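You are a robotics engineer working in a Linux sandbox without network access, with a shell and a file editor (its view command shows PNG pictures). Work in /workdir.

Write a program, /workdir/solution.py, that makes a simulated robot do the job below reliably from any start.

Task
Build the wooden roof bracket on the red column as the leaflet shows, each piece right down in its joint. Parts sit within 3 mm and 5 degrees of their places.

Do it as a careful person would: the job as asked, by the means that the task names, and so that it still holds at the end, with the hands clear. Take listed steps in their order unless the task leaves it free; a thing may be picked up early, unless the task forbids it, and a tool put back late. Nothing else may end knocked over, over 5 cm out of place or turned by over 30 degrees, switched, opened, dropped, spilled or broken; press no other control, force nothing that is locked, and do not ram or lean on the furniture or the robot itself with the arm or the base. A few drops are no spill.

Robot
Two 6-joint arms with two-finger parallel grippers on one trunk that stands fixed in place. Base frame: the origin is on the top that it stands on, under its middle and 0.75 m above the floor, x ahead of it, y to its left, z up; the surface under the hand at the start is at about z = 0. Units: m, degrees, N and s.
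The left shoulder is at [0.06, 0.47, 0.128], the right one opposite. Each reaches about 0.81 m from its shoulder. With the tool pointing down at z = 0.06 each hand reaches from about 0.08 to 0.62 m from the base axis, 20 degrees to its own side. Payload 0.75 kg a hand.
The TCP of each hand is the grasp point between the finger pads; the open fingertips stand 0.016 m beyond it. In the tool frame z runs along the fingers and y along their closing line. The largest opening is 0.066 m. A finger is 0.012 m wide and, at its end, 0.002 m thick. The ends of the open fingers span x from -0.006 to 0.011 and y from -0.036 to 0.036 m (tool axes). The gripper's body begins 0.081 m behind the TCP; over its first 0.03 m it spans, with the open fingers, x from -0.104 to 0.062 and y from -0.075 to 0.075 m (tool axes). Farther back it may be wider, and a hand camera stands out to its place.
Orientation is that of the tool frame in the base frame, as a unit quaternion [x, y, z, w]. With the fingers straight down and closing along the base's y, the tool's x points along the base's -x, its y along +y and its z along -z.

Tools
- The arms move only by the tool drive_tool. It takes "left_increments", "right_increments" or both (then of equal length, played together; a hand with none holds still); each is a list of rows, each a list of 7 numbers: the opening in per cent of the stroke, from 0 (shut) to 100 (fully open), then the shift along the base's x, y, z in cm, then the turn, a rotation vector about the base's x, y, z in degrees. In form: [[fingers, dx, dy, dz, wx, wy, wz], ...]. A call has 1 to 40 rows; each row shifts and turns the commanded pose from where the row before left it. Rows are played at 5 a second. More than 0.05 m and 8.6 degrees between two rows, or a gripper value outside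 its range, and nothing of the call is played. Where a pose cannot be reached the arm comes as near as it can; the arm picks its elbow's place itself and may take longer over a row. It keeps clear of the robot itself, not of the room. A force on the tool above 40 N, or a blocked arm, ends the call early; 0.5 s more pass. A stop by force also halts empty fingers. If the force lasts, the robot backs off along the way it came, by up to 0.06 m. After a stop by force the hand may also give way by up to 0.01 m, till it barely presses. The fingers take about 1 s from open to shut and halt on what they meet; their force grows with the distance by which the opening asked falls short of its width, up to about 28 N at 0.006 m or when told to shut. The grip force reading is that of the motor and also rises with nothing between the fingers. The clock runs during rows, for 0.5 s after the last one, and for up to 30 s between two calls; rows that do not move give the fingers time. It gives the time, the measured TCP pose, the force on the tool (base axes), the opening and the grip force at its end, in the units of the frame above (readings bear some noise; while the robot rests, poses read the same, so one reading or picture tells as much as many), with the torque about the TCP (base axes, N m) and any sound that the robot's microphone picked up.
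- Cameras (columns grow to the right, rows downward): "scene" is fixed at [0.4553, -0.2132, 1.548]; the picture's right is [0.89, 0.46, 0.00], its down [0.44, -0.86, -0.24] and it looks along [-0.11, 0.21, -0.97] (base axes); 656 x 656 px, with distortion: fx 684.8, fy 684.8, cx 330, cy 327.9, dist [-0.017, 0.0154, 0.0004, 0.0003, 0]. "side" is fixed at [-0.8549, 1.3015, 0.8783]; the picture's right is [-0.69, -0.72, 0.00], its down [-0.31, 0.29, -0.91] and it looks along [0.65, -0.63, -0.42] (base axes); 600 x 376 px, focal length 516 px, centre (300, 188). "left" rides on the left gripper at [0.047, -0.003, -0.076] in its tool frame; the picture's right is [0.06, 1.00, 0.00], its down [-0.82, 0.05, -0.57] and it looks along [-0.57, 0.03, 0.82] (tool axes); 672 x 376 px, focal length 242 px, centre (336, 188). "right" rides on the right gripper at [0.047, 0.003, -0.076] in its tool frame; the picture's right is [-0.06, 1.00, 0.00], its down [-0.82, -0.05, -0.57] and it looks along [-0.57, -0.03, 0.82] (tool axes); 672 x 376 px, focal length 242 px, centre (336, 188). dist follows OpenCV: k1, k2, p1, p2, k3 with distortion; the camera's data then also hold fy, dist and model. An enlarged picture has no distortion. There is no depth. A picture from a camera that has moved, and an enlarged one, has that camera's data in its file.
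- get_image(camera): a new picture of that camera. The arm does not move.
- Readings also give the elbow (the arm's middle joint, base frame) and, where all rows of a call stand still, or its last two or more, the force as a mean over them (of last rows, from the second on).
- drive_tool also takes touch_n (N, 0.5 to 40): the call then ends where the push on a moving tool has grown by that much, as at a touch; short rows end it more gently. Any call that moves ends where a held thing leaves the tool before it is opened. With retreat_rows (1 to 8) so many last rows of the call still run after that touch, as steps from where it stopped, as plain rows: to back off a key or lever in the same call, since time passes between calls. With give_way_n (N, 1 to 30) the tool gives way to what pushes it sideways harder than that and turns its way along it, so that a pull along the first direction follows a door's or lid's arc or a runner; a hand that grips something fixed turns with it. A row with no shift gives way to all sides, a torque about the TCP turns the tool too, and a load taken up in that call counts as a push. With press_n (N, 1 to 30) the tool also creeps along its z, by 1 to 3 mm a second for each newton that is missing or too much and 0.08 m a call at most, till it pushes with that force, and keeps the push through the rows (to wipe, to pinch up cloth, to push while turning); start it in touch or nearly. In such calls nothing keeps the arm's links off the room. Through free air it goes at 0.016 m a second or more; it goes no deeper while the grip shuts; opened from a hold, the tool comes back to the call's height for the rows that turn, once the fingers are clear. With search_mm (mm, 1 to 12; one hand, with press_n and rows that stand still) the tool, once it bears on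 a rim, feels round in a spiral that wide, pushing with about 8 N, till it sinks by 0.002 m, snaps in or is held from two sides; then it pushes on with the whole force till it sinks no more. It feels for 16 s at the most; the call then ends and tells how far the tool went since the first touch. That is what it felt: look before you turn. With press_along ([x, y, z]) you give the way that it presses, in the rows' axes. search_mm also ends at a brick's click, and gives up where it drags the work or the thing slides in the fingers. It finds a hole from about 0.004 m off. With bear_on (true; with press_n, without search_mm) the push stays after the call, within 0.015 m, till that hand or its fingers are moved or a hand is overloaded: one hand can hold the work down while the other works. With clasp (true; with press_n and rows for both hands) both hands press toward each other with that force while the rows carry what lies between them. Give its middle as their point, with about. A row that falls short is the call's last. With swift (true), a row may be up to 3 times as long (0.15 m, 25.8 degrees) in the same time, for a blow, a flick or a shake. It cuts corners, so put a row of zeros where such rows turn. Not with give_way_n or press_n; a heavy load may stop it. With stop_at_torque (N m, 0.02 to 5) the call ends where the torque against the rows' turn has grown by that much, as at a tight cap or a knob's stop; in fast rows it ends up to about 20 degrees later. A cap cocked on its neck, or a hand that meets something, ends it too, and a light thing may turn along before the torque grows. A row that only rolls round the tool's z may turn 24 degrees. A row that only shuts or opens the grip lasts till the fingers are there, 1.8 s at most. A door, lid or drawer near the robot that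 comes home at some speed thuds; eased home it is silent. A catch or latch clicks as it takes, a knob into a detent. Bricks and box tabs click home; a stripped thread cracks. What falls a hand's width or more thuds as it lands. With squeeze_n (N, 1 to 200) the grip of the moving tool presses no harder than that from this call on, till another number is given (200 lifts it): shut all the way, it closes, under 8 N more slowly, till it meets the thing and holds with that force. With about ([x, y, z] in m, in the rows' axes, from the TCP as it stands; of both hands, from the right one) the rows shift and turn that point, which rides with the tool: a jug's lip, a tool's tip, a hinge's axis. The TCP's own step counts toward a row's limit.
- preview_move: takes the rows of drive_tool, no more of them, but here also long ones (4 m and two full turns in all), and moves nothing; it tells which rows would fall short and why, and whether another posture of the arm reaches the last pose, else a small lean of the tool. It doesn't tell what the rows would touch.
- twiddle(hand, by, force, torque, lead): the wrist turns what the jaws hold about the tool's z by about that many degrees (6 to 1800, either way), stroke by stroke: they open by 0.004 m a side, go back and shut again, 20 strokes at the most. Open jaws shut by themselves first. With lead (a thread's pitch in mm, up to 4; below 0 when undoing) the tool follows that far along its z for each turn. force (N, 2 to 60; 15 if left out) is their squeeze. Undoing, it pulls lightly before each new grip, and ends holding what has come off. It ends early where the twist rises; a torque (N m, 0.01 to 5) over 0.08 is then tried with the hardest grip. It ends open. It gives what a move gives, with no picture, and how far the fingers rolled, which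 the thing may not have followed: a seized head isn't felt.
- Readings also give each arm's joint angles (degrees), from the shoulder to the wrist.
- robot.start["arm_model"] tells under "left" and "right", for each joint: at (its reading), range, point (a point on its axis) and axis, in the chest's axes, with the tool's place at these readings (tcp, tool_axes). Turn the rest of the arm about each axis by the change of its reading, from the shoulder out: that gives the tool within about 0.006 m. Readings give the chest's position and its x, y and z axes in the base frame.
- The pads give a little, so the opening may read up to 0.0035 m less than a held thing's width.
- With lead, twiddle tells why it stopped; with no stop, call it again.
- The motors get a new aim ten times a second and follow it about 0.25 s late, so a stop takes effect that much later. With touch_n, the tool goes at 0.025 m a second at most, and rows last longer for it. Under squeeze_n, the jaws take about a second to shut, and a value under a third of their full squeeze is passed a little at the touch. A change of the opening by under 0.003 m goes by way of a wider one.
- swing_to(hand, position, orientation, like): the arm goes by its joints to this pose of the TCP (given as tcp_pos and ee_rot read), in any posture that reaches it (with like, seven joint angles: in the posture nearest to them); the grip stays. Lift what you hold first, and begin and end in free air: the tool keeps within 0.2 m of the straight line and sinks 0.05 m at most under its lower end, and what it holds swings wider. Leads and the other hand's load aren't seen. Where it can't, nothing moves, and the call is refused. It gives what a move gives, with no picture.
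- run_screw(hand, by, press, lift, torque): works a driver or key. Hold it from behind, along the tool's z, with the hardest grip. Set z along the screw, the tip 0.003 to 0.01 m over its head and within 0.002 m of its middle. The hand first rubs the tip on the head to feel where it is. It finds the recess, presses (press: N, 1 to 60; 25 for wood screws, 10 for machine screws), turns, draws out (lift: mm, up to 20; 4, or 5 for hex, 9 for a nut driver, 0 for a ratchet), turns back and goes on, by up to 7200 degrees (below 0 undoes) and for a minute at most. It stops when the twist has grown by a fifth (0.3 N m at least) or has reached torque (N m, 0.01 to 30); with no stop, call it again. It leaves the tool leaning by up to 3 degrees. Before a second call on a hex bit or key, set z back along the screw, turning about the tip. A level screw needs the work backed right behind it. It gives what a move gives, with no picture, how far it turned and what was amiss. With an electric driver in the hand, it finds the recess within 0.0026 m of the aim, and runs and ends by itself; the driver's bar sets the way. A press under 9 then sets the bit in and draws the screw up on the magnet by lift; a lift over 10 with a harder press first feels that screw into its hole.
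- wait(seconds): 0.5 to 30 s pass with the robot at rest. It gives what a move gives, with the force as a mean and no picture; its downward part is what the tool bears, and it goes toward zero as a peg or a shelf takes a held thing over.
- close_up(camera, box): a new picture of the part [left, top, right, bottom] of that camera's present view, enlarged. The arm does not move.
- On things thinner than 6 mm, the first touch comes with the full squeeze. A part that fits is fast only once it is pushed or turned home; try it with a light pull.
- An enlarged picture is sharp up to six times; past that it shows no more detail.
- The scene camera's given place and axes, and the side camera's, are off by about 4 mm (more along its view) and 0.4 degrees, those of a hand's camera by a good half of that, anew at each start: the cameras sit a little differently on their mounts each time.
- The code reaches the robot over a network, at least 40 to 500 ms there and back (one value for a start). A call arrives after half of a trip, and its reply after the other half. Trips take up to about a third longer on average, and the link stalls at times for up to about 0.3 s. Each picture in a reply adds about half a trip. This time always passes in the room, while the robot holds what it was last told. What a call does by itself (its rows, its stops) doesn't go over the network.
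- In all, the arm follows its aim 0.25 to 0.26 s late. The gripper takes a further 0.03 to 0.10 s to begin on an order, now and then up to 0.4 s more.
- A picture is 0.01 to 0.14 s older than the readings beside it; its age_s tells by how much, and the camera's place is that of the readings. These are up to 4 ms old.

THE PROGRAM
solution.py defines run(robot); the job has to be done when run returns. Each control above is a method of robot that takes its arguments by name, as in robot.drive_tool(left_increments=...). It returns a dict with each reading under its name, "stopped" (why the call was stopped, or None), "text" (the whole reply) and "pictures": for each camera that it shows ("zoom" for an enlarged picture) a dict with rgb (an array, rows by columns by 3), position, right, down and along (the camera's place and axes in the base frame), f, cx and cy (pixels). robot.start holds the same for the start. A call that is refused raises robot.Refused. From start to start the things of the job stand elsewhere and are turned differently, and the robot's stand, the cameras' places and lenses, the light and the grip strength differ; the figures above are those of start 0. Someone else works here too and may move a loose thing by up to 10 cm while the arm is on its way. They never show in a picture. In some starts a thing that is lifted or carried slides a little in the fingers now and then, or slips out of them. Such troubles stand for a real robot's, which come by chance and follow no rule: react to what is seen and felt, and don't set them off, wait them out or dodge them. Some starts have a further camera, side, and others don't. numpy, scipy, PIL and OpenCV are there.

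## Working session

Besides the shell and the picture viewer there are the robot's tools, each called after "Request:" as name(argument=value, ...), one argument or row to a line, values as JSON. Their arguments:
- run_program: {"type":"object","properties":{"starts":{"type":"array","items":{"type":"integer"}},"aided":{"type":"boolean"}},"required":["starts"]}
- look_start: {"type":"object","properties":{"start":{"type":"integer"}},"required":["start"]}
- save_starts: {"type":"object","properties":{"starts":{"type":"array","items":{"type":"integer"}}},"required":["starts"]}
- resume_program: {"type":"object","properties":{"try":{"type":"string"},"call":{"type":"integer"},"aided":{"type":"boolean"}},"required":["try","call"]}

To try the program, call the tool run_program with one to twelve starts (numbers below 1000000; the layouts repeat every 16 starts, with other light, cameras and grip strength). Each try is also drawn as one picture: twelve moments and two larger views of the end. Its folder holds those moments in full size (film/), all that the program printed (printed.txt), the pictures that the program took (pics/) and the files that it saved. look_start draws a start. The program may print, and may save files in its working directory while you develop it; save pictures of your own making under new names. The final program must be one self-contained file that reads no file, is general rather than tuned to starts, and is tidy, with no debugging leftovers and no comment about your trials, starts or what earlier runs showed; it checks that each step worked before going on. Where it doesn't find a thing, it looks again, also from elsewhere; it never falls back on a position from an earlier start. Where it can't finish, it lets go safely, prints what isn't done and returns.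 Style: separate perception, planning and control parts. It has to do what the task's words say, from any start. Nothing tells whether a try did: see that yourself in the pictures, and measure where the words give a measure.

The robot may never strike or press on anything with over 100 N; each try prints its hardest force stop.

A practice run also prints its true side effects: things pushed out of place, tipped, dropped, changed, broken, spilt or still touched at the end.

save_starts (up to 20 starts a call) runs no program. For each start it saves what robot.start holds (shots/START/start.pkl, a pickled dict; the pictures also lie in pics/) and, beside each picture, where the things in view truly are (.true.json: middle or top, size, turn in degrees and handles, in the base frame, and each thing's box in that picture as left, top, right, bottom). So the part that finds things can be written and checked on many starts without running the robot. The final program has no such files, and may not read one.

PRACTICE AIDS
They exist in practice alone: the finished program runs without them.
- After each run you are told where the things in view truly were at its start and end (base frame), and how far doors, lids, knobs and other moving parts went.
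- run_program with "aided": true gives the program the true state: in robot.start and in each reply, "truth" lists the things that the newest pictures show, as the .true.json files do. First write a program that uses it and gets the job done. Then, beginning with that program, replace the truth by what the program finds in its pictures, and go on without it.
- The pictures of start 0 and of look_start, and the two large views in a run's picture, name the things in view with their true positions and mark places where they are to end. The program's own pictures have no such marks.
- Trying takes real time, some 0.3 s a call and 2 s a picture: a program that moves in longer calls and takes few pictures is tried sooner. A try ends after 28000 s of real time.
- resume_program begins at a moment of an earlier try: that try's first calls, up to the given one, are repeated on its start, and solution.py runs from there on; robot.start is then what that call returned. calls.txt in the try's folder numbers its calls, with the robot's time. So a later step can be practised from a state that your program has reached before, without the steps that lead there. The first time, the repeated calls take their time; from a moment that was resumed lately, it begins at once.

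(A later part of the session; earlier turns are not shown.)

```bash
cd /workdir; cat src/f_eyes.py; cat dev/hooks.py dev/env.py dev/build.py dev/edit.py
```

```text
from e_finder import *

# ---------------------------------------------------------------------------------------------
# Looking: takes pictures and keeps the model in step with them
# ---------------------------------------------------------------------------------------------

BORNE_OUT = 0.4  # the share of a piece's edges that has to be found


class Eyes:
    def __init__(self, robot, site):
        self.robot, self.site = robot, site
        self.lenses = {name: Picture(robot.start['pictures'][name]) for name in SIDES + ('scene',)}
        self.greys = {name: table_grey(View(lens, Body(lens.camera), [])) for name, lens in self.lenses.items()}
        self.interest = np.zeros(AREA.shape[:2], np.float32)  # how likely each cell is to hold a missing piece

    def close_up(self, camera, low, high):
        corners = np.round(np.r_[low, high]).astype(int).tolist()
        return self.robot.close_up(camera=camera, box=corners)['pictures']['zoom']

    def shoot(self, hand, spot=None, radius=np.inf):
        """A view from a hand's camera, enlarged to a ball round the spot."""
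        lens = self.lenses[hand.side]
        centre, depth = (lens.centre, 1.0) if spot is None else lens.project(spot, hand.camera.world)
        size = lens.size * np.clip(2 * radius * lens.f / depth / lens.size[1], 0.2, 1.0)
        low = np.clip(centre - size / 2, 0, lens.size - size)
        picture = Picture(self.close_up(hand.side, low, low + size), self.greys[hand.side])
        hand.stand_at(picture.camera @ inverse(hand.mount))
        return View(picture, hand.camera, [body for body in self.site.screens() if body is not hand.palm])

    def fingers_view(self, hand):
        """A view of the hand's own fingertips, and these as bodies that stay as they are now."""
        tips = [Body(body.local, solid_from_mm(finger(sign)[:1]), hand.tool) for sign, body in hand.fingers.items()]
        roots = [Body(body.local, solid_from_mm(finger(sign)[1:], spacing=None), hand.tool)
                 for sign, body in hand.fingers.items()]
        view = self.shoot(hand, hand.tool.world[:3, 3], 25 * MM + hand.opening / 3)
        return View(view.picture, view.camera, roots), tips

    @staticmethod
    def calibrate(hand, view, tips):
        """Finds where the camera really sits on the hand."""
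        fit = Fit().free(hand.camera, 3 * MM, 0.2 * DEG, home=hand.mount)
        fit.run([view], tips, ((20, False), (14, False), (8, False), (4, False), (2, False)))
        return fit.share(*tips) > 0.5

    # Finding what is missing

    def lose(self, piece, fallen=False):
        """Forgets where a piece is; it is first sought near its last place."""
        if piece in self.site.loose:
            self.site.loose.remove(piece)
        self.site.mishaps += fallen
        self.suspect(piece.world[:2, 3], np.inf if fallen else 0.1)

    def lose_bracket(self):
        self.site.located = False
        self.suspect(self.site.column.world[:2, 3], 0.15)

    def tire_of(self, spot):
        self.interest *= 1 - 0.8 * np.exp(-(norm(AREA - spot[:2], axis=2) / 0.08) ** 2)

    def suspect(self, centre=(0.3, 0.1), spread=np.inf):
        self.interest = 1 / (1 + (norm(AREA - centre, axis=2) / spread) ** 4)

    def survey(self):
        """Looks over the table with the scene camera, close-up by close-up."""
        site, lens = self.site, self.lenses['scene']
        cells = AREA[self.interest * site.workspace() > 0.05][::7]
        pixels = np.vstack([lens.project(np.c_[cells, np.full(len(cells), z)], lens.camera)[0] for z in (0.0, 0.2)])
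        size = lens.size * 0.35
        corners = np.array(list(itertools.product(*np.linspace((0, 0), lens.size - size, 3).T)))
        tiles = [self.close_up('scene', low, low + size) for low in corners
                 if np.all((pixels > low) & (pixels < low + size), axis=1).any()]
        if tiles:
            picture = Picture(stitched(tiles), self.greys['scene'])
            view = View(picture, Body(picture.camera), site.screens() + site.held)
            site.leaflet = site.leaflet or find_leaflet(view)
            for piece in list(site.loose):
                seen, agree = view.cover(piece, site.built + [site.leaflet])
                if seen > 0.6 and agree < 0.4:
                    site.loose.remove(piece)
            self.take_in(view, 1.0)

    def search(self, hand, spot):
        """Looks for missing pieces with a hand's camera."""
        self.take_in(self.look([hand], spot, np.inf, [hand]).views[0], 4.0)

    def take_in(self, view, slack):
        site = self.site
        known = site.loose + [site.leaflet]
        if not site.located:
            self.find_bracket(view, known, slack)
        known += site.built * site.located
        overhead, wanted = Overhead(view, known), site.missing() - Counter([COLUMN])
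        found = overhead.find(wanted, known, site.mishaps > 0, slack)
        site.loose += found
        pieces = grown(overhead.covered(site.loose), 4)
        self.interest[overhead.lit | pieces | overhead.covered(known)] = 0
        self.interest[overhead.hints({kind.colour for kind in site.missing()}) & ~pieces] = 6
        self.interest *= site.workspace()
        site.rough[overhead.open] = (overhead.steps() | overhead.coloured | ~overhead.lit)[overhead.open]
        site.rough[pieces] = 0

    def find_bracket(self, view, known, slack):
        """Finds the column, together with what is built on it."""
        site = self.site
        above, kind = site.built[1:], COLUMN
        if above:
            back = inverse(site.column.world)
            lumps = [(apply(back @ piece.world, lump), colour) for piece in site.built
                     for lump, colour in zip(piece.solid.lumps, piece.solid.colours)]
            kind = Kind('bracket', Solid(lumps), ([WOOD] + [p.kind.colour for p in above if p.kind.is_bar])[-1], 1)
        level = kind.solid.high[2] - MID_LEVEL
        for piece in Overhead(view, known, level).find(Counter([kind]), known, slack=slack):
            yaw = yaw_of(piece.world) if above else 90 * DEG + wrap(yaw_of(piece.world), 90 * DEG)
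            site.seats[0].piece, site.located = site.column or piece, True
            site.column.local = pose(piece.world[:3, 3] * [1, 1, 0], rot_z(yaw))

    # Following what is known

    def look(self, hands, spot, radius, fresh=(), needed=()):
        """Fits the hands and the pieces round a spot to what these hands' cameras see.

        The fresh hands have come far since their last look. If one of the needed groups of pieces
        is not borne out, the model stays as it was and the result is None.
        """
        site = self.site
        views = [self.shoot(hand, spot, radius) for hand in hands]
        held = [hand.held for hand in hands if hand.held]
        pieces = [piece for piece in site.built + site.loose
                  if norm(piece.middle - spot) < piece.solid.radius + 0.16]
        restore = snapshot(pieces + held + [hand.tool for hand in hands])
        for hand, view in zip(hands, views):
            if hand in fresh and pieces:
                if hand.held:
                    register(hand.held, [view], [hand.held], 6 * MM)
                register(hand.tool, [view], pieces + held, 30 * MM)
                self.fit([hand], [view], pieces + held, COARSE[:4], fresh)
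        fit = self.fit(hands, views, pieces + held, MEDIUM, fresh)
        if any(fit.share(*group) < BORNE_OUT for group in needed):
            restore()
            return None
        if needed and list(fresh) == hands[:1] == hands:
            excess = hands[0].excess()
            for body in {hands[0].tool, needed[0][0].chain()[-1]}:
                body.local = excess @ body.local
        for hand in hands:
            hand.note_sighting()
        return fit

    def inspect(self, hands, seat, radius):
        """Finds a piece that has just been let go: it may have sunk into its seat, or hang above it."""
        site, piece = self.site, seat.piece
        views = [self.shoot(hand, piece.middle, radius) for hand in hands]
        bodies = site.built + [hand.tool for hand in hands]
        restore, outcomes = snapshot(bodies), []
        for guess in (inverse(piece.carrier.world) @ site.target(seat), piece.local):
            restore()
            piece.local = guess
            fit = self.fit(hands, views, site.built, MEDIUM, unsure=piece)
            outcomes.append((fit.share(piece) + fit.share(*site.built), fit, snapshot(bodies)))
        _, fit, take_up = max(outcomes, key=lambda outcome: outcome[0])
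        take_up()
        for hand in hands:
            hand.note_sighting()
        return fit

    def look_in_hand(self, hand):
        """Finds how the held piece lies in the fingers, even if it has slid or swung round the pads."""
        piece = hand.held
        view = self.shoot(hand, hand.tool.world[:3, 3], 70 * MM if piece.kind.is_bar else 42 * MM)
        before, outcomes = piece.local, []
        for swing in np.array([0, -12, 12, -25, 25, -40, 40]) * DEG:
            piece.local = pose(PAD, rot_y(swing)) @ pose(-PAD) @ before
            register(piece, [view], [piece], 10 * MM if swing else 6 * MM)
            piece.local[1, 3] -= apply(piece.local, piece.solid.middle)[1]
            fit = Fit().free(piece, np.array([3, 1, 3]) * MM, np.array([2, 6, 2]) * DEG, hand.tool.world[:3, :3])
            outcomes.append((fit.run([view], [piece], COARSE).share(piece) - 0.1 * abs(swing), fit, piece.local))
            if outcomes[0][0] > 0.7:
                break
        share, fit, local = max(outcomes, key=lambda outcome: outcome[0])
        piece.local = local if share > BORNE_OUT else before
        return fit

    def fit(self, hands, views, bodies, stages, fresh=(), unsure=None):
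        fit = Fit()
        for hand in hands:
            doubt = 1.0 if hand in fresh else 0.3
            fit.free(hand.tool, 8 * MM * doubt, 2.5 * DEG * doubt)
            if hand.held:
                fit.free(hand.held, np.array([2, 0.4, 2]) * MM, np.array([0.7, 3, 0.7]) * DEG, hand.tool.world[:3, :3])
        for seat in self.site.seats[1:]:
            if seat.piece in bodies and seat.piece is not unsure:
                rock = 1.0 * DEG if seat.kind is LARGE else 0.15 * DEG
                fit.free(seat.piece, (*seat.play[:2], 0.1 * MM), (rock, rock, seat.play[2]), seat.piece.world[:3, :3],
                         seat.home)
        for piece in bodies:
            if piece is unsure:
                fit.free(piece, 4 * MM, 6 * DEG)
            elif piece in self.site.loose:
                fit.free(piece, 2 * MM, np.array([0.4, 0.4, 3]) * DEG, home=piece.resting())
        return fit.run(views, bodies, stages)
"""Dev only: logs and overlays for the job."""
import sys; sys.path.insert(0,'/workdir/dev')
import time,pickle,os,traceback,types,shutil
SRC=os.environ.get('JOBSRC','/workdir/dev/frozen.py')
import importlib.util
spec=importlib.util.spec_from_file_location('job',SRC); J=importlib.util.module_from_spec(spec); sys.modules['job']=J
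for m in 'a_geometry b_parts c_model d_tracker e_finder f_eyes g_planner h_drive i_job'.split(): sys.modules[m]=J
spec.loader.exec_module(J)
from job import *
from viz import overlay
from sheet import sheet
np.set_printoptions(precision=1,suppress=True,linewidth=200)
LOG=open('log.txt','w',buffering=1); T0=time.time(); N=[0]; CALLS=[0]; CTX={'t':0}
def log(*a): print(' '.join(' '.join(map(str,('c%d'%CALLS[0],)+a)).replace('[ ','[').split(' ')).replace('  ',' ').replace('  ',' '),file=LOG)
U=np.r_[[MM]*3,[DEG]*3]
TRUTH=[]
class Counting:
    def __init__(s,r): s._r=r; s.start=r.start; s.Refused=r.Refused
    def __getattr__(s,k):
        f=getattr(s._r,k)
        def g(**kw):
            CALLS[0]+=1; r=f(**kw)
            CTX['t']=r.get('t',CTX['t'])
            if k=='drive_tool' and (r['stopped'] or 'short' in r['text'] or 'thud' in r['text'] or 'sound' in r['text']): log('TEXT',' | '.join(l for l in r['text'].split('\n') if not l.startswith(('left_','right_','chest','t:')))[:300])
            if r.get('truth'): CTX['truth']=r['truth']; TRUTH.append((CALLS[0],r['truth']))
            return r
        return g
def wrap_(cls,name,after=None,before=None):
    f=getattr(cls,name)
    def g(*a,**k):
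        if before: before(*a,**k)
        r=f(*a,**k)
        if after: after(r,*a,**k)
        return r
    setattr(cls,name,g)
def save(tag,fit):
    N[0]+=1; bodies=[b for b in fit.expected]
    if bodies and fit.views: sheet([overlay(v,bodies,gain=1.2) for v in fit.views],len(fit.views),'v%03d_%s.jpg'%(N[0],tag))
    return N[0]
def after_fit(fit,*a,**k): CTX['fit']=fit
wrap_(Eyes,'fit',after_fit)
def after_look(fit,eyes,hands,spot,radius,fresh=(),needed=(),unsure=None):
    failed=fit is None; fit=fit or CTX['fit']
    S=eyes.site; n=save('look',fit); txt=' FAILED' if failed else ''
    for h in hands:
        if h in fresh: txt+=' %s d%s t%s'%(h.side[0],np.round(h.drift/MM).astype(int),np.round(h.twist/DEG).astype(int))
        if h.held: txt+=' held %.2f'%fit.share(h.held)
    b=[p for p in S.built if p in fit.expected]; l=[p for p in S.loose if p in fit.expected]
    if l and not S.held and unsure is None: txt+=' loose %.2f'%fit.share(min(l,key=lambda p:norm(p.middle-spot)))
    if b: txt+=' built %.2f'%fit.share(*b)
    if S.held and S.empty and S.column and norm(S.held[0].middle-S.column.middle)<.3:
        e=step_between(S.target(S.empty[0]),S.held[0].world)/U; txt+=' ERR %s'%e
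    if unsure is not None:
        for s in S.seats:
            if s.piece is unsure: txt+=' SEAT %s %.2f'%(step_between(S.target(s),unsure.world)/U,fit.share(unsure))
        txt+=' each '+' '.join('%d/%d'%(fit.found[p],fit.expected[p]) for p in S.built)
    if len(S.built)>1 and b: txt+=' L%s'%(step_between(S.seats[1].home,S.seats[1].piece.local)[3:]/DEG)
    log(' v%d'%n,'F' if fresh else ' ',txt)
wrap_(Eyes,'look',after_look)
wrap_(Eyes,'inspect',lambda fit,e,hands,seat,r:after_look(fit,e,hands,seat.piece.middle,r,(),(),seat.piece))
def after_inhand(fit,eyes,hand):
    h=inverse(hand.held.local); log(' v%d inhand %.2f pad'%(save('inhand',fit),fit.share(hand.held)),apply(h,PAD)/MM,'axis z',h[:3,2]/DEG,'w %.1f'%(hand.opening/MM))
wrap_(Eyes,'look_in_hand',after_inhand)
def after_take(r,eyes,view,slack):
    S=eyes.site; N[0]+=1; im=overlay(view,S.built+S.loose) if S.built+S.loose else view.picture.rgb
    sheet([im],1,'v%03d_find.jpg'%N[0]); log(' v%d FOUND'%N[0],len(S.loose),'missing',{k.name:v for k,v in S.missing().items()},'tilted',[(p.kind.name,round(tilt_of(p.world)/DEG)) for p in S.loose if tilt_of(p.world)>.2])
    sheet([np.dstack([S.rough*255,np.clip(eyes.interest*100,0,255),0*S.rough]).astype(np.uint8)],1,'v%03d_map.png'%N[0])
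wrap_(Eyes,'take_in',after_take)
wrap_(Job,'pick',None,lambda j,p:log('PICK',p.hand.side,p.piece.kind.name,p.piece.middle*1000,'cost %.1f'%p.cost,'tool z',p.hold[:3,2]/DEG,'manner',MANNERS.index(p.manner),'t %.0f'%CTX['t']) if p else log('PICK none'))
wrap_(Job,'put_down',lambda r,j,h:log(' down at',j.site.loose[-1].middle*1000),lambda j,h:log('PUT',h.side))
wrap_(Job,'fit_in',None,lambda j,h,s,p:log('FIT',h.side,j.site.seats.index(s),s.kind.name,p.frame[:3,3]*1000,'cost %.1f'%p.cost))
wrap_(Job,'travel',lambda r,j,h,g,**k:log(' travel',h.side,'off',(h.reading[:3,3]-h.kinematics.tool(g)[:3,3])/MM))
def b_settle(d,*a,**k): CTX['c']=CALLS[0]
def a_settle(r,d,body,goal,tol,on_arc=False,tries=0):
    if CALLS[0]>CTX['c']: log(' settle',CALLS[0]-CTX['c'],r,d.misfit(body,goal,tol,on_arc)[0])
wrap_(Drive,'settle',a_settle,b_settle)
wrap_(Drive,'sink',lambda r,d,b,l,*a:log(' sink',CALLS[0]-CTX['c'],r,'%.1f'%((b.world[2,3]-l)/MM)),b_settle)
import state
def keep(tag,*more):
    j=CTX['job']; state.dump(J,'s%04d_%s.pkl'%(CALLS[0],tag),(j.site,j.eyes.greys,j.eyes.interest,{h.side:(d.friction,d.aim,d.command,d.opening) for h,d in j.drives.items()})+more)
wrap_(Job,'advance',None,lambda j:keep('advance'))
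wrap_(Eyes,'take_in',None,lambda e,v,s:keep('take',v,s))
wrap_(Eyes,'shoot',lambda v,e,h,*a:keep('shot'+h.side[0],v))
_init=Setback.__init__
def init(self,*a): _init(self,*a); log('SETBACK',*a)
Setback.__init__=init
def run(robot):
    job=CTX['job']=Job(Counting(robot))
    try: job.build()
    except Exception: log(traceback.format_exc()[-1200:]); print(traceback.format_exc()[-150:])
    pickle.dump(TRUTH,open('truth.pkl','wb')); log('END cpu',time.process_time(),'built',len(job.site.built)-1,'t',CTX['t']); print('built',len(job.site.built)-1,'calls',CALLS[0],'real s',round(time.time()-T0))
"""Dev only: from env import *  gives the joined code as J, and load()."""
import sys,os,glob,pickle,json,time,importlib.util; sys.path.insert(0,'/workdir/dev')
spec=importlib.util.spec_from_file_location('job','/workdir/dev/frozen.py'); J=importlib.util.module_from_spec(spec); sys.modules['job']=J
for m in 'a_geometry b_parts c_model d_tracker e_finder f_eyes g_planner h_drive i_job'.split(): sys.modules[m]=J
spec.loader.exec_module(J)
from job import *
import state
from viz import overlay
from sheet import sheet
np.set_printoptions(precision=1,suppress=True,linewidth=200)
def load(run,start,name): return state.load(J,sorted(glob.glob('/workdir/runs/%03d_start%d/s%s*.pkl'%(run,start,name)))[0])
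def eyes_for(run,start,snap):
    class R: pass
    R.start={'pictures':{n:dict(json.load(open('/workdir/runs/%03d_start%d/pics/000_%s.json'%(run,start,n))),rgb=cv2.imread('/workdir/runs/%03d_start%d/pics/000_%s.png'%(run,start,n))[...,::-1].copy()) for n in ('left','right','scene')}}
    e=Eyes(R,snap[0]); e.greys,e.interest=snap[1:3]; return e
"""python3 dev/build.py [dev|final]: joins src/ into one file."""
import glob,re,sys
text=''
for path in sorted(glob.glob('/workdir/src/?_*.py')):
    s=re.sub(r'^from [a-z]_\w+ import \*\n+','',open(path).read())
    text+=('\n\n' if text else '')+s.rstrip('\n')+'\n'
compile(text,'solution.py','exec')
open('/workdir/dev/frozen.py','w').write(text)
if sys.argv[1:]==['final']: open('/workdir/solution.py','w').write(text)
else: open('/workdir/solution.py','w').write("import sys; sys.path.insert(0,'/workdir/dev')\nfrom hooks import run\n")
print(len(text.split('\n')),'lines')
import glob
def sub(key, old, new):
    path=glob.glob('/workdir/src/%s_*.py'%key)[0] if len(key)==1 else key
    s=open(path).read(); assert s.count(old)==1,(path,old,s.count(old)); open(path,'w').write(s.replace(old,new))
def between(key, start, end, new):
    """Replaces from start up to (not including) end."""
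    path=glob.glob('/workdir/src/%s_*.py'%key)[0] if len(key)==1 else key
    s=open(path).read(); assert s.count(start)==1,(path,start,s.count(start))
    i=s.index(start); j=len(s) if end is None else s.index(end,i+len(start))
    open(path,'w').write(s[:i]+new+s[j:])
```

```bash
cd /workdir; cat src/g_planner.py
```

```text
from f_eyes import *

# =============================================================================================
# Planning
# =============================================================================================

LEANS = np.array([-24, -12, 0, 10, 20, 30, 40]) * DEG
STANDOFF = 55 * MM                 # how far from a piece the hand stops to look
MARGIN = 32 * MM                   # the room kept on the way from place to place
RELAY_COST = 6.0                   # of putting a piece down and taking it up again


class Obstacles:
    """All that one hand has to keep clear of: now, or when the turn of a later seat has come."""

    def __init__(self, site, hand, without=(), other_hand=False, by=None, give=0.0):
        other = site.other(hand)
        to_come = [Body(site.target(seat), seat.kind.solid) for seat in site.empty[:site.empty.index(by) if by else 0]]
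        bounds = [Body(np.eye(4), OUTSKIRTS), Body(pose((site.depth, 0, 0)), WALL)]
        berths = dict.fromkeys(site.built + to_come + bounds, 0.0) | dict.fromkeys(site.loose, -give)
        berths |= dict.fromkeys(filter(None, [site.leaflet] + (other.bodies + [other.held]) * other_hand), 15 * MM)
        for body in site.fixtures:  # the robot keeps away from itself, going by its readings
            berths[Body(shifted(body.world, hand.drift), POLE if body.solid is POLE else ARM_BASE_ROOM)] = 15 * MM - give
        self.hand = hand
        self.items = [(body.solid, inverse(body.world), berth) for body, berth in berths.items() if body not in without]
        corners = [apply(inverse(back), solid.corners) for solid, back, _ in self.items]
        self.lows, self.highs = np.array([c.min(0) for c in corners]), np.array([c.max(0) for c in corners])

    def room_round(self, points, enough):
        """How far the points are from everything, up to enough."""
        low, high = points.min(0) - enough - 15 * MM, points.max(0) + enough + 15 * MM
        for index in np.nonzero(np.all((self.lows < high) & (self.highs > low), axis=1))[0]:
            solid, back, berth = self.items[index]
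            local, reach = apply(back, points), max(enough, 0) + berth
            near = local[np.all((local > solid.low - reach) & (local < solid.high + reach), axis=1)]
            if len(near):
                enough = min(enough, solid.gap(near).min() - berth)
        return enough

    def room(self, joints, enough, opening=None, with_held=True):
        """How far the arm is from everything at these joint angles, up to enough."""
        hand = self.hand
        _, forearm, reading = hand.kinematics.frames(joints)
        tool, half = hand.corrected(reading), (hand.opening if opening is None else opening) / 2
        clouds = [apply(tool, np.vstack([solid.skin + (0, sign * half, 0) for sign, solid in FINGERS.items()])),
                  apply(tool, PALM.skin), apply(forearm, LINK.skin[::2])]
        if with_held and hand.held:
            clouds.append(apply(tool @ hand.held.local, hand.held.solid.skin))
        for cloud in clouds:
            enough = self.room_round(cloud, min(enough, cloud[:, 2].min() + 4 * MM))
        return enough


# ---------------------------------------------------------------------------------------------
# Postures and paths
# ---------------------------------------------------------------------------------------------

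def strain(hand, joints):
    """How awkward a posture is; infinite if it is out of reach."""
    leeway = hand.kinematics.leeway(joints)
    if leeway < 0:
        return np.inf
    reach = norm(hand.kinematics.tool(joints)[:2, 3] - hand.kinematics.shoulder[:2])
    tried = sum(2 * np.exp(-(norm(joints - failed) / 0.3) ** 2) for failed in hand.failures)
    return 0.1 / (leeway + 0.05) + 2 * reach ** 2 + 0.05 * joints[3] ** 2 + 0.03 * joints[5] ** 2 + tried


def swung_up(hand, joints, height):
    """The posture with the tool so much higher, by the shoulder alone."""
    joints = joints.copy()
    level = hand.kinematics.tool(joints)[2, 3] + height
    for _ in range(3):
        place = hand.kinematics.tool(joints)[:3, 3]
        joints[SHOULDER] += (level - place[2]) / min(-0.1, hand.kinematics.jacobian(joints, place)[2, SHOULDER])
    return joints


def lifted(hand, joints, height):
    """The posture with the tool straight above where it is, or as near to that as the arm reaches."""
    straight = hand.joints_for(shifted(hand.tool_at(joints), height * UP))
    return straight if hand.kinematics.leeway(straight) > 0 else swung_up(hand, joints, height)


def standing_off(tool):
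    return nudged(tool, np.array([0, 0, -STANDOFF, 0, 0, 0]))


def drawn_in(hand, heading, height=0.27):
    """A posture with the hand high and near its own shoulder."""
    return hand.kinematics.joints(tool_pose(hand.base.world[:3, 3] + rot_z(heading) @ (0.3, 0, height), heading))


def way_out(obstacles, joints):
    """Short steps, each to where there is most room, that lead out of a tight spot."""
    hand, route = obstacles.hand, [joints]
    steps = [0.03 * UP] + [rot_z(heading) @ (0.025, 0, 0.012) for heading in np.arange(8) * 45 * DEG]
    while len(route) < 7 and obstacles.room(route[-1], MARGIN) < MARGIN:
        options = [hand.joints_for(shifted(hand.tool_at(route[-1]), step)) for step in steps]
        options = [each for each in options if hand.kinematics.leeway(each) > 0] + [swung_up(hand, route[-1], 0.03)]
        route.append(max(options, key=lambda each: obstacles.room(each, 2 * MARGIN)))
    return route[1:]


def plan_path(site, hand, goal, growth=0.2):
    """Joint angles that lead to the goal, or None. The room kept grows with the distance from a tight end."""
    obstacles, start = Obstacles(site, hand, other_hand=True), hand.joints
    ends = [(hand.tool_at(joints)[:3, 3], obstacles.room(joints, MARGIN) - 3 * MM) for joints in (start, goal)]
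    if ends[1][1] < 0:
        return None
    levers = np.array([0.55, 0.55, 0.45, 0.2, 0.25, 0.13])
    verdicts = {}

    def is_free(joints):
        place = hand.tool_at(joints)[:3, 3]
        need = min(MARGIN, *(room + growth * norm(place - end) for end, room in ends))
        return hand.kinematics.leeway(joints) > -3 * DEG and obstacles.room(joints, need) >= need

    def is_open(first, second):
        key = (first.tobytes(), second.tobytes())
        if key not in verdicts:
            shares = np.linspace(1, 0, int(norm((second - first) * levers) / 0.015) + 1, endpoint=False)
            verdicts[key] = all(is_free(first + share * (second - first)) for share in np.r_[shares[::4], shares])
        return verdicts[key]

    def length(route):
        return norm(np.diff(route, axis=0) * levers, axis=1).sum()

    def climbs(end):
        firsts = [first for first in ([lifted(hand, end, 0.04)], way_out(obstacles, end)) if first]
        return [[]] + firsts + [first + [swung_up(hand, first[-1], height)] for first in firsts for height in (0.07, 0.16)]

    ups, downs = climbs(start), climbs(goal)
    inward = [[drawn_in(hand, end[WAIST], 0.3) * [1, 1, 1, 1, 1, 0] + end * [0, 0, 0, 0, 0, 1]] for end in (start, goal)]
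    random = np.random.default_rng(0)
    detours = [[random.normal((start + goal) / 2, np.array([30, 25, 25, 25, 25, 40]) * DEG)] for _ in range(40)]
    for middles in ([[]], inward + [inward[0] + inward[1]], detours):
        routes = [[start, *up, *middle, *down[::-1], goal] for up in ups for middle in middles for down in downs]
        for route in sorted(routes, key=length):
            if all(itertools.starmap(is_open, zip(route, route[1:]))):
                return route
    return None


# ---------------------------------------------------------------------------------------------
# Grasps
# ---------------------------------------------------------------------------------------------

@dataclass
class Manner:
    """How the hand comes at a piece."""
    spare: float = 18 * MM  # by how much the fingers are wider open than the piece
    askew: bool = False     # whether it may come turned against a block's faces
    give: float = 0.0       # how far it may nudge the neighbours

    def opening(self, kind):
        return min(kind.width + self.spare, STROKE)


EASY = Manner()
MANNERS = (EASY, Manner(10 * MM), Manner(askew=True), Manner(7 * MM, give=3 * MM), Manner(14 * MM, True, 6 * MM),
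           Manner(6 * MM, give=8 * MM))


def holds(kind):
    """The ways to hold a piece: the tool's pose in its frame, and a cost."""
    for (x, z, heading, cost), lean in itertools.product(kind.grips, LEANS):
        axes = tool_pose((0, 0, 0), heading * DEG, lean)[:3, :3]
        yield pose(np.array([x, 0, z]) * MM - axes @ PAD, axes), cost + 1.2 * (lean - 5 * DEG) ** 2


def askew(hold):
    """Ways to come at a block that is hemmed in; the closing fingers turn it into about this hold."""
    pad, heading = apply(hold, PAD), np.cross(hold[:3, 1], UP)
    for yaw, roll, slide in itertools.product(np.array([0, -14, 14, -27, 27]) * DEG, np.array([0, -12, 12]) * DEG,
                                              np.array([0, -6, 6]) * MM):
        turn = rot_z(yaw) @ to_matrix(roll * heading)
        yield pose(pad + slide * turn @ heading, turn) @ pose(-pad) @ hold, 4 * abs(yaw) + 12 * abs(roll) + 80 * abs(slide)


@dataclass
class Reach:
    """A hand with a piece at some place: the cost, the piece's pose, and the tool's pose in the piece's frame."""
    cost: float
    hand: Hand = None
    frame: np.ndarray = None
    hold: np.ndarray = None
    piece: Piece = None
    manner: Manner = None

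    def __bool__(self):
        return bool(np.isfinite(self.cost))

    def __lt__(self, other):
        return self.cost < other.cost


def best_reach(obstacles, kind, frame, hold, on_table, manner=EASY):
    """The best of the ways in which a hand can have this hold on a piece in this pose."""
    hand, best = obstacles.hand, Reach(np.inf)
    for turned in kind.alike(frame):
        joints = hand.joints_for(turned @ hold)
        cost = strain(hand, joints)
        if cost < best.cost:
            before = hand.joints_for(standing_off(turned @ hold)) if on_table else swung_up(hand, joints, 50 * MM)
            cost = max(cost, strain(hand, before))
        if cost < best.cost:
            room = obstacles.room(joints, 12 * MM, manner.opening(kind), with_held=False)
            for later in np.linspace(joints, before, 3)[1:] if room > 1.5 * MM else ():
                room = min(room, obstacles.room(later, 16 * MM, manner.opening(kind), with_held=False) - 4 * MM)
            if room > 1.5 * MM:
                best = min(best, Reach(cost + 3 * MM / room, hand, turned, hold))
    return best


def plan_delivery(site, hand, seat):
    """How the hand can bring what it holds to the seat."""
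    return best_reach(Obstacles(site, hand), seat.kind, site.target(seat), inverse(hand.held.local), False)


def deliveries(site, seat):
    """For each hand and each hold: how it can bring a piece to the seat."""
    options, target = [], site.target(seat)
    for hand in site.hands:
        obstacles = Obstacles(site, hand, by=seat)
        for hold, cost in holds(seat.kind):
            reach = best_reach(obstacles, seat.kind, target, hold, False)
            options.append(Reach(reach.cost + cost, hand, reach.frame, hold))
    return options


def best_pick(site, seat, pieces):
    """Which of these pieces to take for the seat, by which hand and how; it may have to be put down on the way."""
    onward = deliveries(site, seat)
    for manner in (each for each in MANNERS if not (each.askew and seat.kind.is_bar)):
        options = []
        for piece, hand in itertools.product(pieces, site.hands):
            obstacles = Obstacles(site, hand, [piece], give=manner.give)
            can_wait = 8 * min(0.25, norm(piece.middle - site.column.middle))
            for delivery, (hold, cost) in zip((each for each in onward if each.hand is hand), holds(seat.kind)):
                direct = bool(delivery) and seat is site.empty[0]
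                later = can_wait + (delivery.cost if direct else RELAY_COST + cost + min(onward).cost)
                for approach, extra in askew(hold) if manner.askew else [(hold, 0.0)]:
                    reach = best_reach(obstacles, piece.kind, piece.world, approach, True, manner)
                    pick = Reach(reach.cost / 2 + extra + later, hand, reach.frame, approach, piece, manner)
                    options.append((pick, hold, direct))
        for pick, hold, direct in sorted(options, key=lambda option: option[0])[:12]:
            if pick and (direct or plan_relay(site, pick.hand, pick.piece, hold, seat)):
                return pick
    return Reach(np.inf)


def is_at_risk(site, piece):
    """Whether the bracket will be in the way of taking this piece once the next seat is filled."""
    if len(site.empty) < 2 or norm(piece.middle - site.column.middle) > 0.3:
        return False
    return not any(best_reach(obstacles, piece.kind, piece.world, hold, True).cost + cost < 3.5
                   for obstacles in (Obstacles(site, hand, [piece], by=site.empty[1]) for hand in site.hands)
                   for hold, cost in holds(piece.kind))


def plan_pick(site):
    """The piece to take next: one that is about to be shut in, or else one for the next seat."""
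    seat = site.empty[0]
    for piece in site.loose:
        if is_at_risk(site, piece) and (pick := best_pick(site, site.seat_for(piece.kind), [piece])):
            return pick
    return best_pick(site, seat, [piece for piece in site.loose if piece.kind is seat.kind])


def plan_relay(site, hand, piece, hold, seat):
    """Where to put a piece down so that it can be taken from there to the seat."""
    onward, kind = sorted(filter(None, deliveries(site, seat)))[:10], piece.kind
    obstacles = {each: Obstacles(site, each, [piece], by=seat) for each in site.hands}
    footprint = np.array(box(*(np.arange(-extent - 8 * MM, extent + 10 * MM, 4 * MM) for extent in kind.solid.high[:2]), [0]))
    spots = []
    for place in np.array(box(np.arange(0.12, 0.55, 0.03), np.arange(-0.42, 0.5, 0.03), [2 * MM])):
        far = sum((norm(place - each.base.world[:3, 3]) - 0.36) ** 2 for each in {hand} | {r.hand for r in onward[:1]})
        for yaw in np.arange(0, 2 * np.pi / kind.symmetry, 22.5 * DEG):
            frame = pose(place, rot_z(yaw))
            cells = np.clip(to_cells(apply(frame, footprint)).astype(int), 0, np.array(site.rough.shape) - 1)
            spots.append((20 * far + 12 * site.rough[tuple(cells.T)].mean() ** 0.5, len(spots), frame))
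    options = []
    for cost, _, frame in sorted(spots):
        if len(options) == 8:
            break
        if obstacles[hand].room_round(apply(frame, kind.solid.skin[::3]), 25 * MM) < 25 * MM:
            continue
        put = best_reach(obstacles[hand], kind, frame, hold, True)
        if put:
            again = min((best_reach(obstacles[each.hand], kind, frame, each.hold, True).cost / 2 + each.cost
                         for each in onward), default=0.0)
            if np.isfinite(again):
                options.append(Reach(cost + put.cost / 2 + again, hand, put.frame, hold))
    return min(options, default=Reach(np.inf))


# ---------------------------------------------------------------------------------------------
# Viewpoints
# ---------------------------------------------------------------------------------------------

def viewpoints(hand, spot, elevations, distances):
    """Postures in which the camera sees the spot clear of its own fingers, each with its heading."""
    for heading, elevation, distance in itertools.product(np.arange(0, 360, 15) * DEG, elevations, distances):
        axes = tool_pose((0, 0, 0), heading, 76 * DEG - elevation)[:3, :3]
        camera = spot + distance * rot_z(heading) @ (-np.cos(elevation), 0, np.sin(elevation))
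        joints = hand.joints_for(pose(camera - axes @ hand.camera.local[:3, 3], axes))
        if hand.kinematics.leeway(joints) > 3 * DEG:
            yield joints, heading, camera


def plan_watch(site, holder, seat):
    """Postures, the best first, from which the other hand sees both the held piece and its seat."""
    watcher, spot = site.other(holder), site.target(seat)[:3, 3]
    obstacles, bodies = Obstacles(site, watcher, other_hand=True), site.built + holder.bodies[:3] + [holder.held]
    edges = [np.vstack([apply(piece.world, piece.solid.points[::9]) for piece in group])
             for group in ([holder.held], {guide.piece for guide in seat.guides})]
    edges = [points[np.argsort(norm(points - spot, axis=1))[:150:3]] for points in edges]
    options = []
    for joints, heading, camera in viewpoints(watcher, spot + 8 * MM * UP, np.array([15, 27, 40]) * DEG, (0.2, 0.27, 0.35)):
        across = abs(np.cos(heading) * holder.tool.world[0, 1] + np.sin(heading) * holder.tool.world[1, 1])
        cost = (0.3 * strain(watcher, joints) + 5 * norm(camera - spot) + (1 - across)
                + 0.3 * min(1.0, norm(joints - watcher.joints)))
        options.append((cost, len(options), joints, camera))
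    ranked = []
    for cost, number, joints, camera in sorted(options):
        if len(ranked) < 30 and obstacles.room(joints, MARGIN + 8 * MM) >= MARGIN + 8 * MM:
            seen = [np.mean(first_hits(camera, points - camera, bodies)[0] > 0.995) for points in edges]
            ranked.append((cost + sum(0.5 / (share + 0.03) for share in seen), number, joints))
    return [joints for _, _, joints in sorted(ranked)]


def plan_search(site, interest):
    """The spot most worth a look, and the hands and postures that can give it, the best first."""
    worth = cv2.GaussianBlur(interest.astype(np.float32), (0, 0), 0.04 / CELL)
    spot = np.r_[AREA[np.unravel_index(worth.argmax(), worth.shape)], 0.0]
    options = []
    for hand in site.hands:
        obstacles = Obstacles(site, hand)
        for joints, _, camera in viewpoints(hand, spot, np.array([55, 75]) * DEG, (0.3,)):
            if obstacles.room(joints, MARGIN) >= MARGIN:
                options.append((strain(hand, joints) + norm((camera - spot)[:2]) * 10, len(options), hand, joints))
    return spot, [option[2:] for option in sorted(options)]
```

```bash
cd /workdir; cat src/h_drive.py
```

```text
from g_planner import *

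# =============================================================================================
# Control: one arm
# =============================================================================================


class Setback(Exception):
    """Something did not work, and the step has to be begun anew."""


class Friction:
    """How far the aims have to lead the joints; a Kalman filter learns it from the moves.

    The lead has four parts of six values each: the offset of the commanded pose, the give under
    the arm's weight, a local remainder, and the band of friction within which a joint stays stuck.
    """
    OFFSET, LOCAL = slice(0, 6), slice(12, 18)
    SCATTER = np.array([0.07, 0.17, 0.28, 0.12, 0.22, 0.14]) * DEG
    ADRIFT = np.array([5 * MM] * 3 + [0.9 * DEG] * 3)  # how far the commanded pose may be from the one read

    def __init__(self, kinematics):
        self.kinematics = kinematics
        self.values = np.r_[np.zeros(6), np.array([0, 2.3, 0.8, 6, 4, 0]) * DEG, np.zeros(6), np.ones(6)]
        self.covariance = np.diag(np.r_[self.ADRIFT, np.array([0, 1, 1, 5, 5, 0]) * DEG,
                                        [0.25 * DEG] * 6, [0, 0.2, 0, 0, 0, 0]] ** 2)

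    def rows(self, joints, ways):
        tool = self.kinematics.tool(joints)
        offset = np.linalg.solve(self.kinematics.jacobian(joints, tool[:3, 3]), block_diag(np.eye(3), tool[:3, :3]))
        levers = self.kinematics.jacobian(joints, apply(tool, (0, 0, -0.12)))[2]
        bands = np.array([0.15, 0.25 - 1.15 * levers[SHOULDER], 0.28, 0.15, 0.15, 0.16]) * DEG
        return np.hstack([offset, np.diag(levers), np.eye(6), np.diag(ways * bands)])

    def aim_for(self, joints, ways):
        """The aim that brings each joint here from below (way 1) or from above (way -1)."""
        return joints + self.rows(joints, ways) @ self.values

    def ways(self, joints, aim):
        """Where in their bands of friction the joints rest, from -1 to 1."""
        middle = self.aim_for(joints, 0)
        return (aim - middle) / (self.aim_for(joints, 1) - middle)

    def forget(self, part, share, spread):
        keep = np.ones(len(self.values))
        keep[part] = np.sqrt(1 - share)
        self.values, self.covariance = keep * self.values, np.outer(keep, keep) * self.covariance
        self.covariance[part, part] += share * spread ** 2 * np.eye(6)

    def learn(self, joints, aim, ways, travelled):
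        """Takes in where the joints have come to rest. A way of 0 is not known; it counts only after a long move."""
        self.forget(self.LOCAL, min(1.0, 0.02 + travelled), 0.25 * DEG)
        far, rows = travelled > 0.1, self.rows(joints, ways)
        noise = self.SCATTER ** 2 + (ways == 0) * (0.4 * DEG if far else 100.0) ** 2
        surprise = aim - joints - rows @ self.values
        oddness = surprise @ np.linalg.solve(rows @ self.covariance @ rows.T + np.diag(noise), surprise) / 30
        if oddness > 1 and far:
            self.covariance[self.OFFSET, self.OFFSET] += np.diag(self.ADRIFT ** 2) * oddness
        elif oddness > 1:
            noise *= oddness
        gain = self.covariance @ rows.T @ np.linalg.inv(rows @ self.covariance @ rows.T + np.diag(noise))
        self.values += gain @ surprise
        self.covariance -= gain @ rows @ self.covariance


class Drive:
    """Moves one arm."""

    def __init__(self, robot, hand):
        self.robot, self.hand, self.kinematics = robot, hand, hand.kinematics
        self.friction = Friction(hand.kinematics)
        self.aim, self.command = hand.joints, hand.reading
        self.opening = STROKE

    def rows_to(self, aim, stride):
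        """Rows, none longer than the stride, that take the command to this aim."""
        count = 1
        while True:
            tools = [self.command] + [self.kinematics.tool(each) for each in np.linspace(self.aim, aim, count + 1)[1:]]
            steps = np.array([np.r_[after[:3, 3] - before[:3, 3], to_turn(after[:3, :3] @ before[:3, :3].T)]
                              for before, after in zip(tools, tools[1:])])
            excess = max(norm(steps[:, :3], axis=1).max() / stride, norm(steps[:, 3:], axis=1).max() / (8 * DEG))
            if excess <= 1:
                break
            count = max(count + 1, int(count * excess))
        self.aim, self.command = aim, tools[-1]
        return [[100 * self.opening / STROKE, *step[:3] * 100, *step[3:] / DEG] for step in steps]

    def play(self, aims, stride=0.03):
        """Sends the arm through these aims."""
        hand, before = self.hand, self.hand.angles
        rows = np.array([row for aim in aims for row in self.rows_to(aim, stride)])
        for first in range(0, len(rows), 40):
            reply = self.robot.drive_tool(**{hand.side + '_increments': rows[first:first + 40].tolist()})
            hand.read(reply)
            if reply['stopped'] or 'out of reach' in reply['text']:
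                self.aim, self.command = hand.joints, hand.reading
                self.friction.forget(Friction.OFFSET, 1.0, Friction.ADRIFT)
                hand.failures.append(hand.joints)
                raise Setback(f'the {hand.side} arm was stopped: {reply["stopped"] or "out of reach"}')
        moved = hand.angles - before
        if len(aims) > 1:
            ways = np.sign(aims[-1] - aims[-2]) * (np.abs(aims[-1] - aims[-2]) > 2 * DEG)
        else:
            strained = np.trunc(np.clip(self.friction.ways(hand.angles, self.aim), -1, 1))
            ways = np.where(np.abs(moved) > 0.15 * DEG, np.sign(moved), strained)
        self.friction.learn(hand.angles, self.aim, ways, norm(moved))
        if hand.held and self.opening == 0 and hand.opening < 8 * MM:
            raise Setback(f'the {hand.held.kind.name} has slipped out')

    def grip(self, opening):
        self.opening = opening
        self.play([self.aim])

    def follow(self, path, stride=0.03):
        """Goes through these postures."""
        legs = np.diff([self.hand.joints, *path], axis=0)
        self.play([self.friction.aim_for(joints, np.clip(leg / (0.3 * DEG), -1, 1)) for joints, leg in zip(path, legs)],
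                  stride)
        if np.abs(self.hand.angles - path[-1]).max() > 8 * DEG:
            raise Setback(f'the {self.hand.side} arm has not got to where it was sent')

    def nudge(self, change):
        """Turns some joints a little, and eases the others so that they stay stuck."""
        angles = self.hand.angles
        ways = np.where(change != 0, np.sign(change), np.clip(self.friction.ways(angles, self.aim), -0.3, 0.3))
        self.play([self.friction.aim_for(angles + change, ways)], 0.01)

    def misfit(self, body, goal, tolerance, on_arc=False):
        """How far a body on the tool is from its goal, and what each joint does about that (in tolerances).

        On the arc, it only has to be where the shoulder alone will bring it down to the goal.
        """
        now = body.world
        error = np.r_[goal[:3, 3] - now[:3, 3], to_turn(goal[:3, :3] @ now[:3, :3].T)]
        effect = self.kinematics.jacobian(self.hand.joints, now[:3, 3])
        shear = np.eye(6)
        if on_arc:
            shear[:, 2] = -effect[:, SHOULDER] / effect[2, SHOULDER]
            shear[2, 2] = 1
        weigh = block_diag(goal[:3, :3].T, goal[:3, :3].T) @ shear / tolerance[:, None]
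        return weigh @ error, weigh @ effect

    @staticmethod
    def within(error, factor=1.0):
        return max(norm(error[:2]), *np.abs(error[2:])) <= factor

    def settle(self, body, goal, tolerance, on_arc=False, tries=12):
        """Brings a body on the tool to its goal, stirring as few joints as will do."""
        for _ in range(tries):
            error, effect = self.misfit(body, goal, tolerance, on_arc)
            if self.within(error):
                return True
            best_cost, best = np.inf, None
            for chosen in map(np.array, itertools.islice(itertools.product((False, True), repeat=6), 1, None)):
                own = effect[:, chosen] * DEG
                turn = np.linalg.solve(own.T @ own + 0.5 * np.eye(chosen.sum()), own.T @ error)
                cost = np.sum((error - own @ turn) ** 2) + 0.5 * turn @ turn + np.sum((0.06 * own) ** 2 + 0.01)
                if cost < best_cost:
                    best_cost, best = cost, np.zeros(6)
                    best[chosen] = 0.9 * turn * DEG
            self.nudge(best)
        return self.within(self.misfit(body, goal, tolerance, on_arc)[0])

    def sink(self, body, level, step=5 * MM):
        """Lowers a body on the tool to a level by the shoulder alone; False if it is held up on the way."""
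        shoulder, stuck = np.eye(6)[SHOULDER], 0
        steady = self.friction.aim_for(self.hand.angles, 0)
        while (left := body.world[2, 3] - level) > 1.2 * MM and stuck < 3:
            lever = -self.kinematics.jacobian(self.hand.joints, body.world[:3, 3])[2, SHOULDER]
            lower = self.friction.aim_for(self.hand.angles + shoulder * min(left, step) / lever, shoulder)
            self.play([np.where(shoulder, lower, steady)], 0.02)
            stuck = stuck + 1 if body.world[2, 3] - level > left - 0.4 * MM else 0
        return stuck < 3

    def rise(self, height):
        """Lifts the tool by the shoulder alone."""
        self.follow([swung_up(self.hand, self.hand.joints, height)], 0.01)
```

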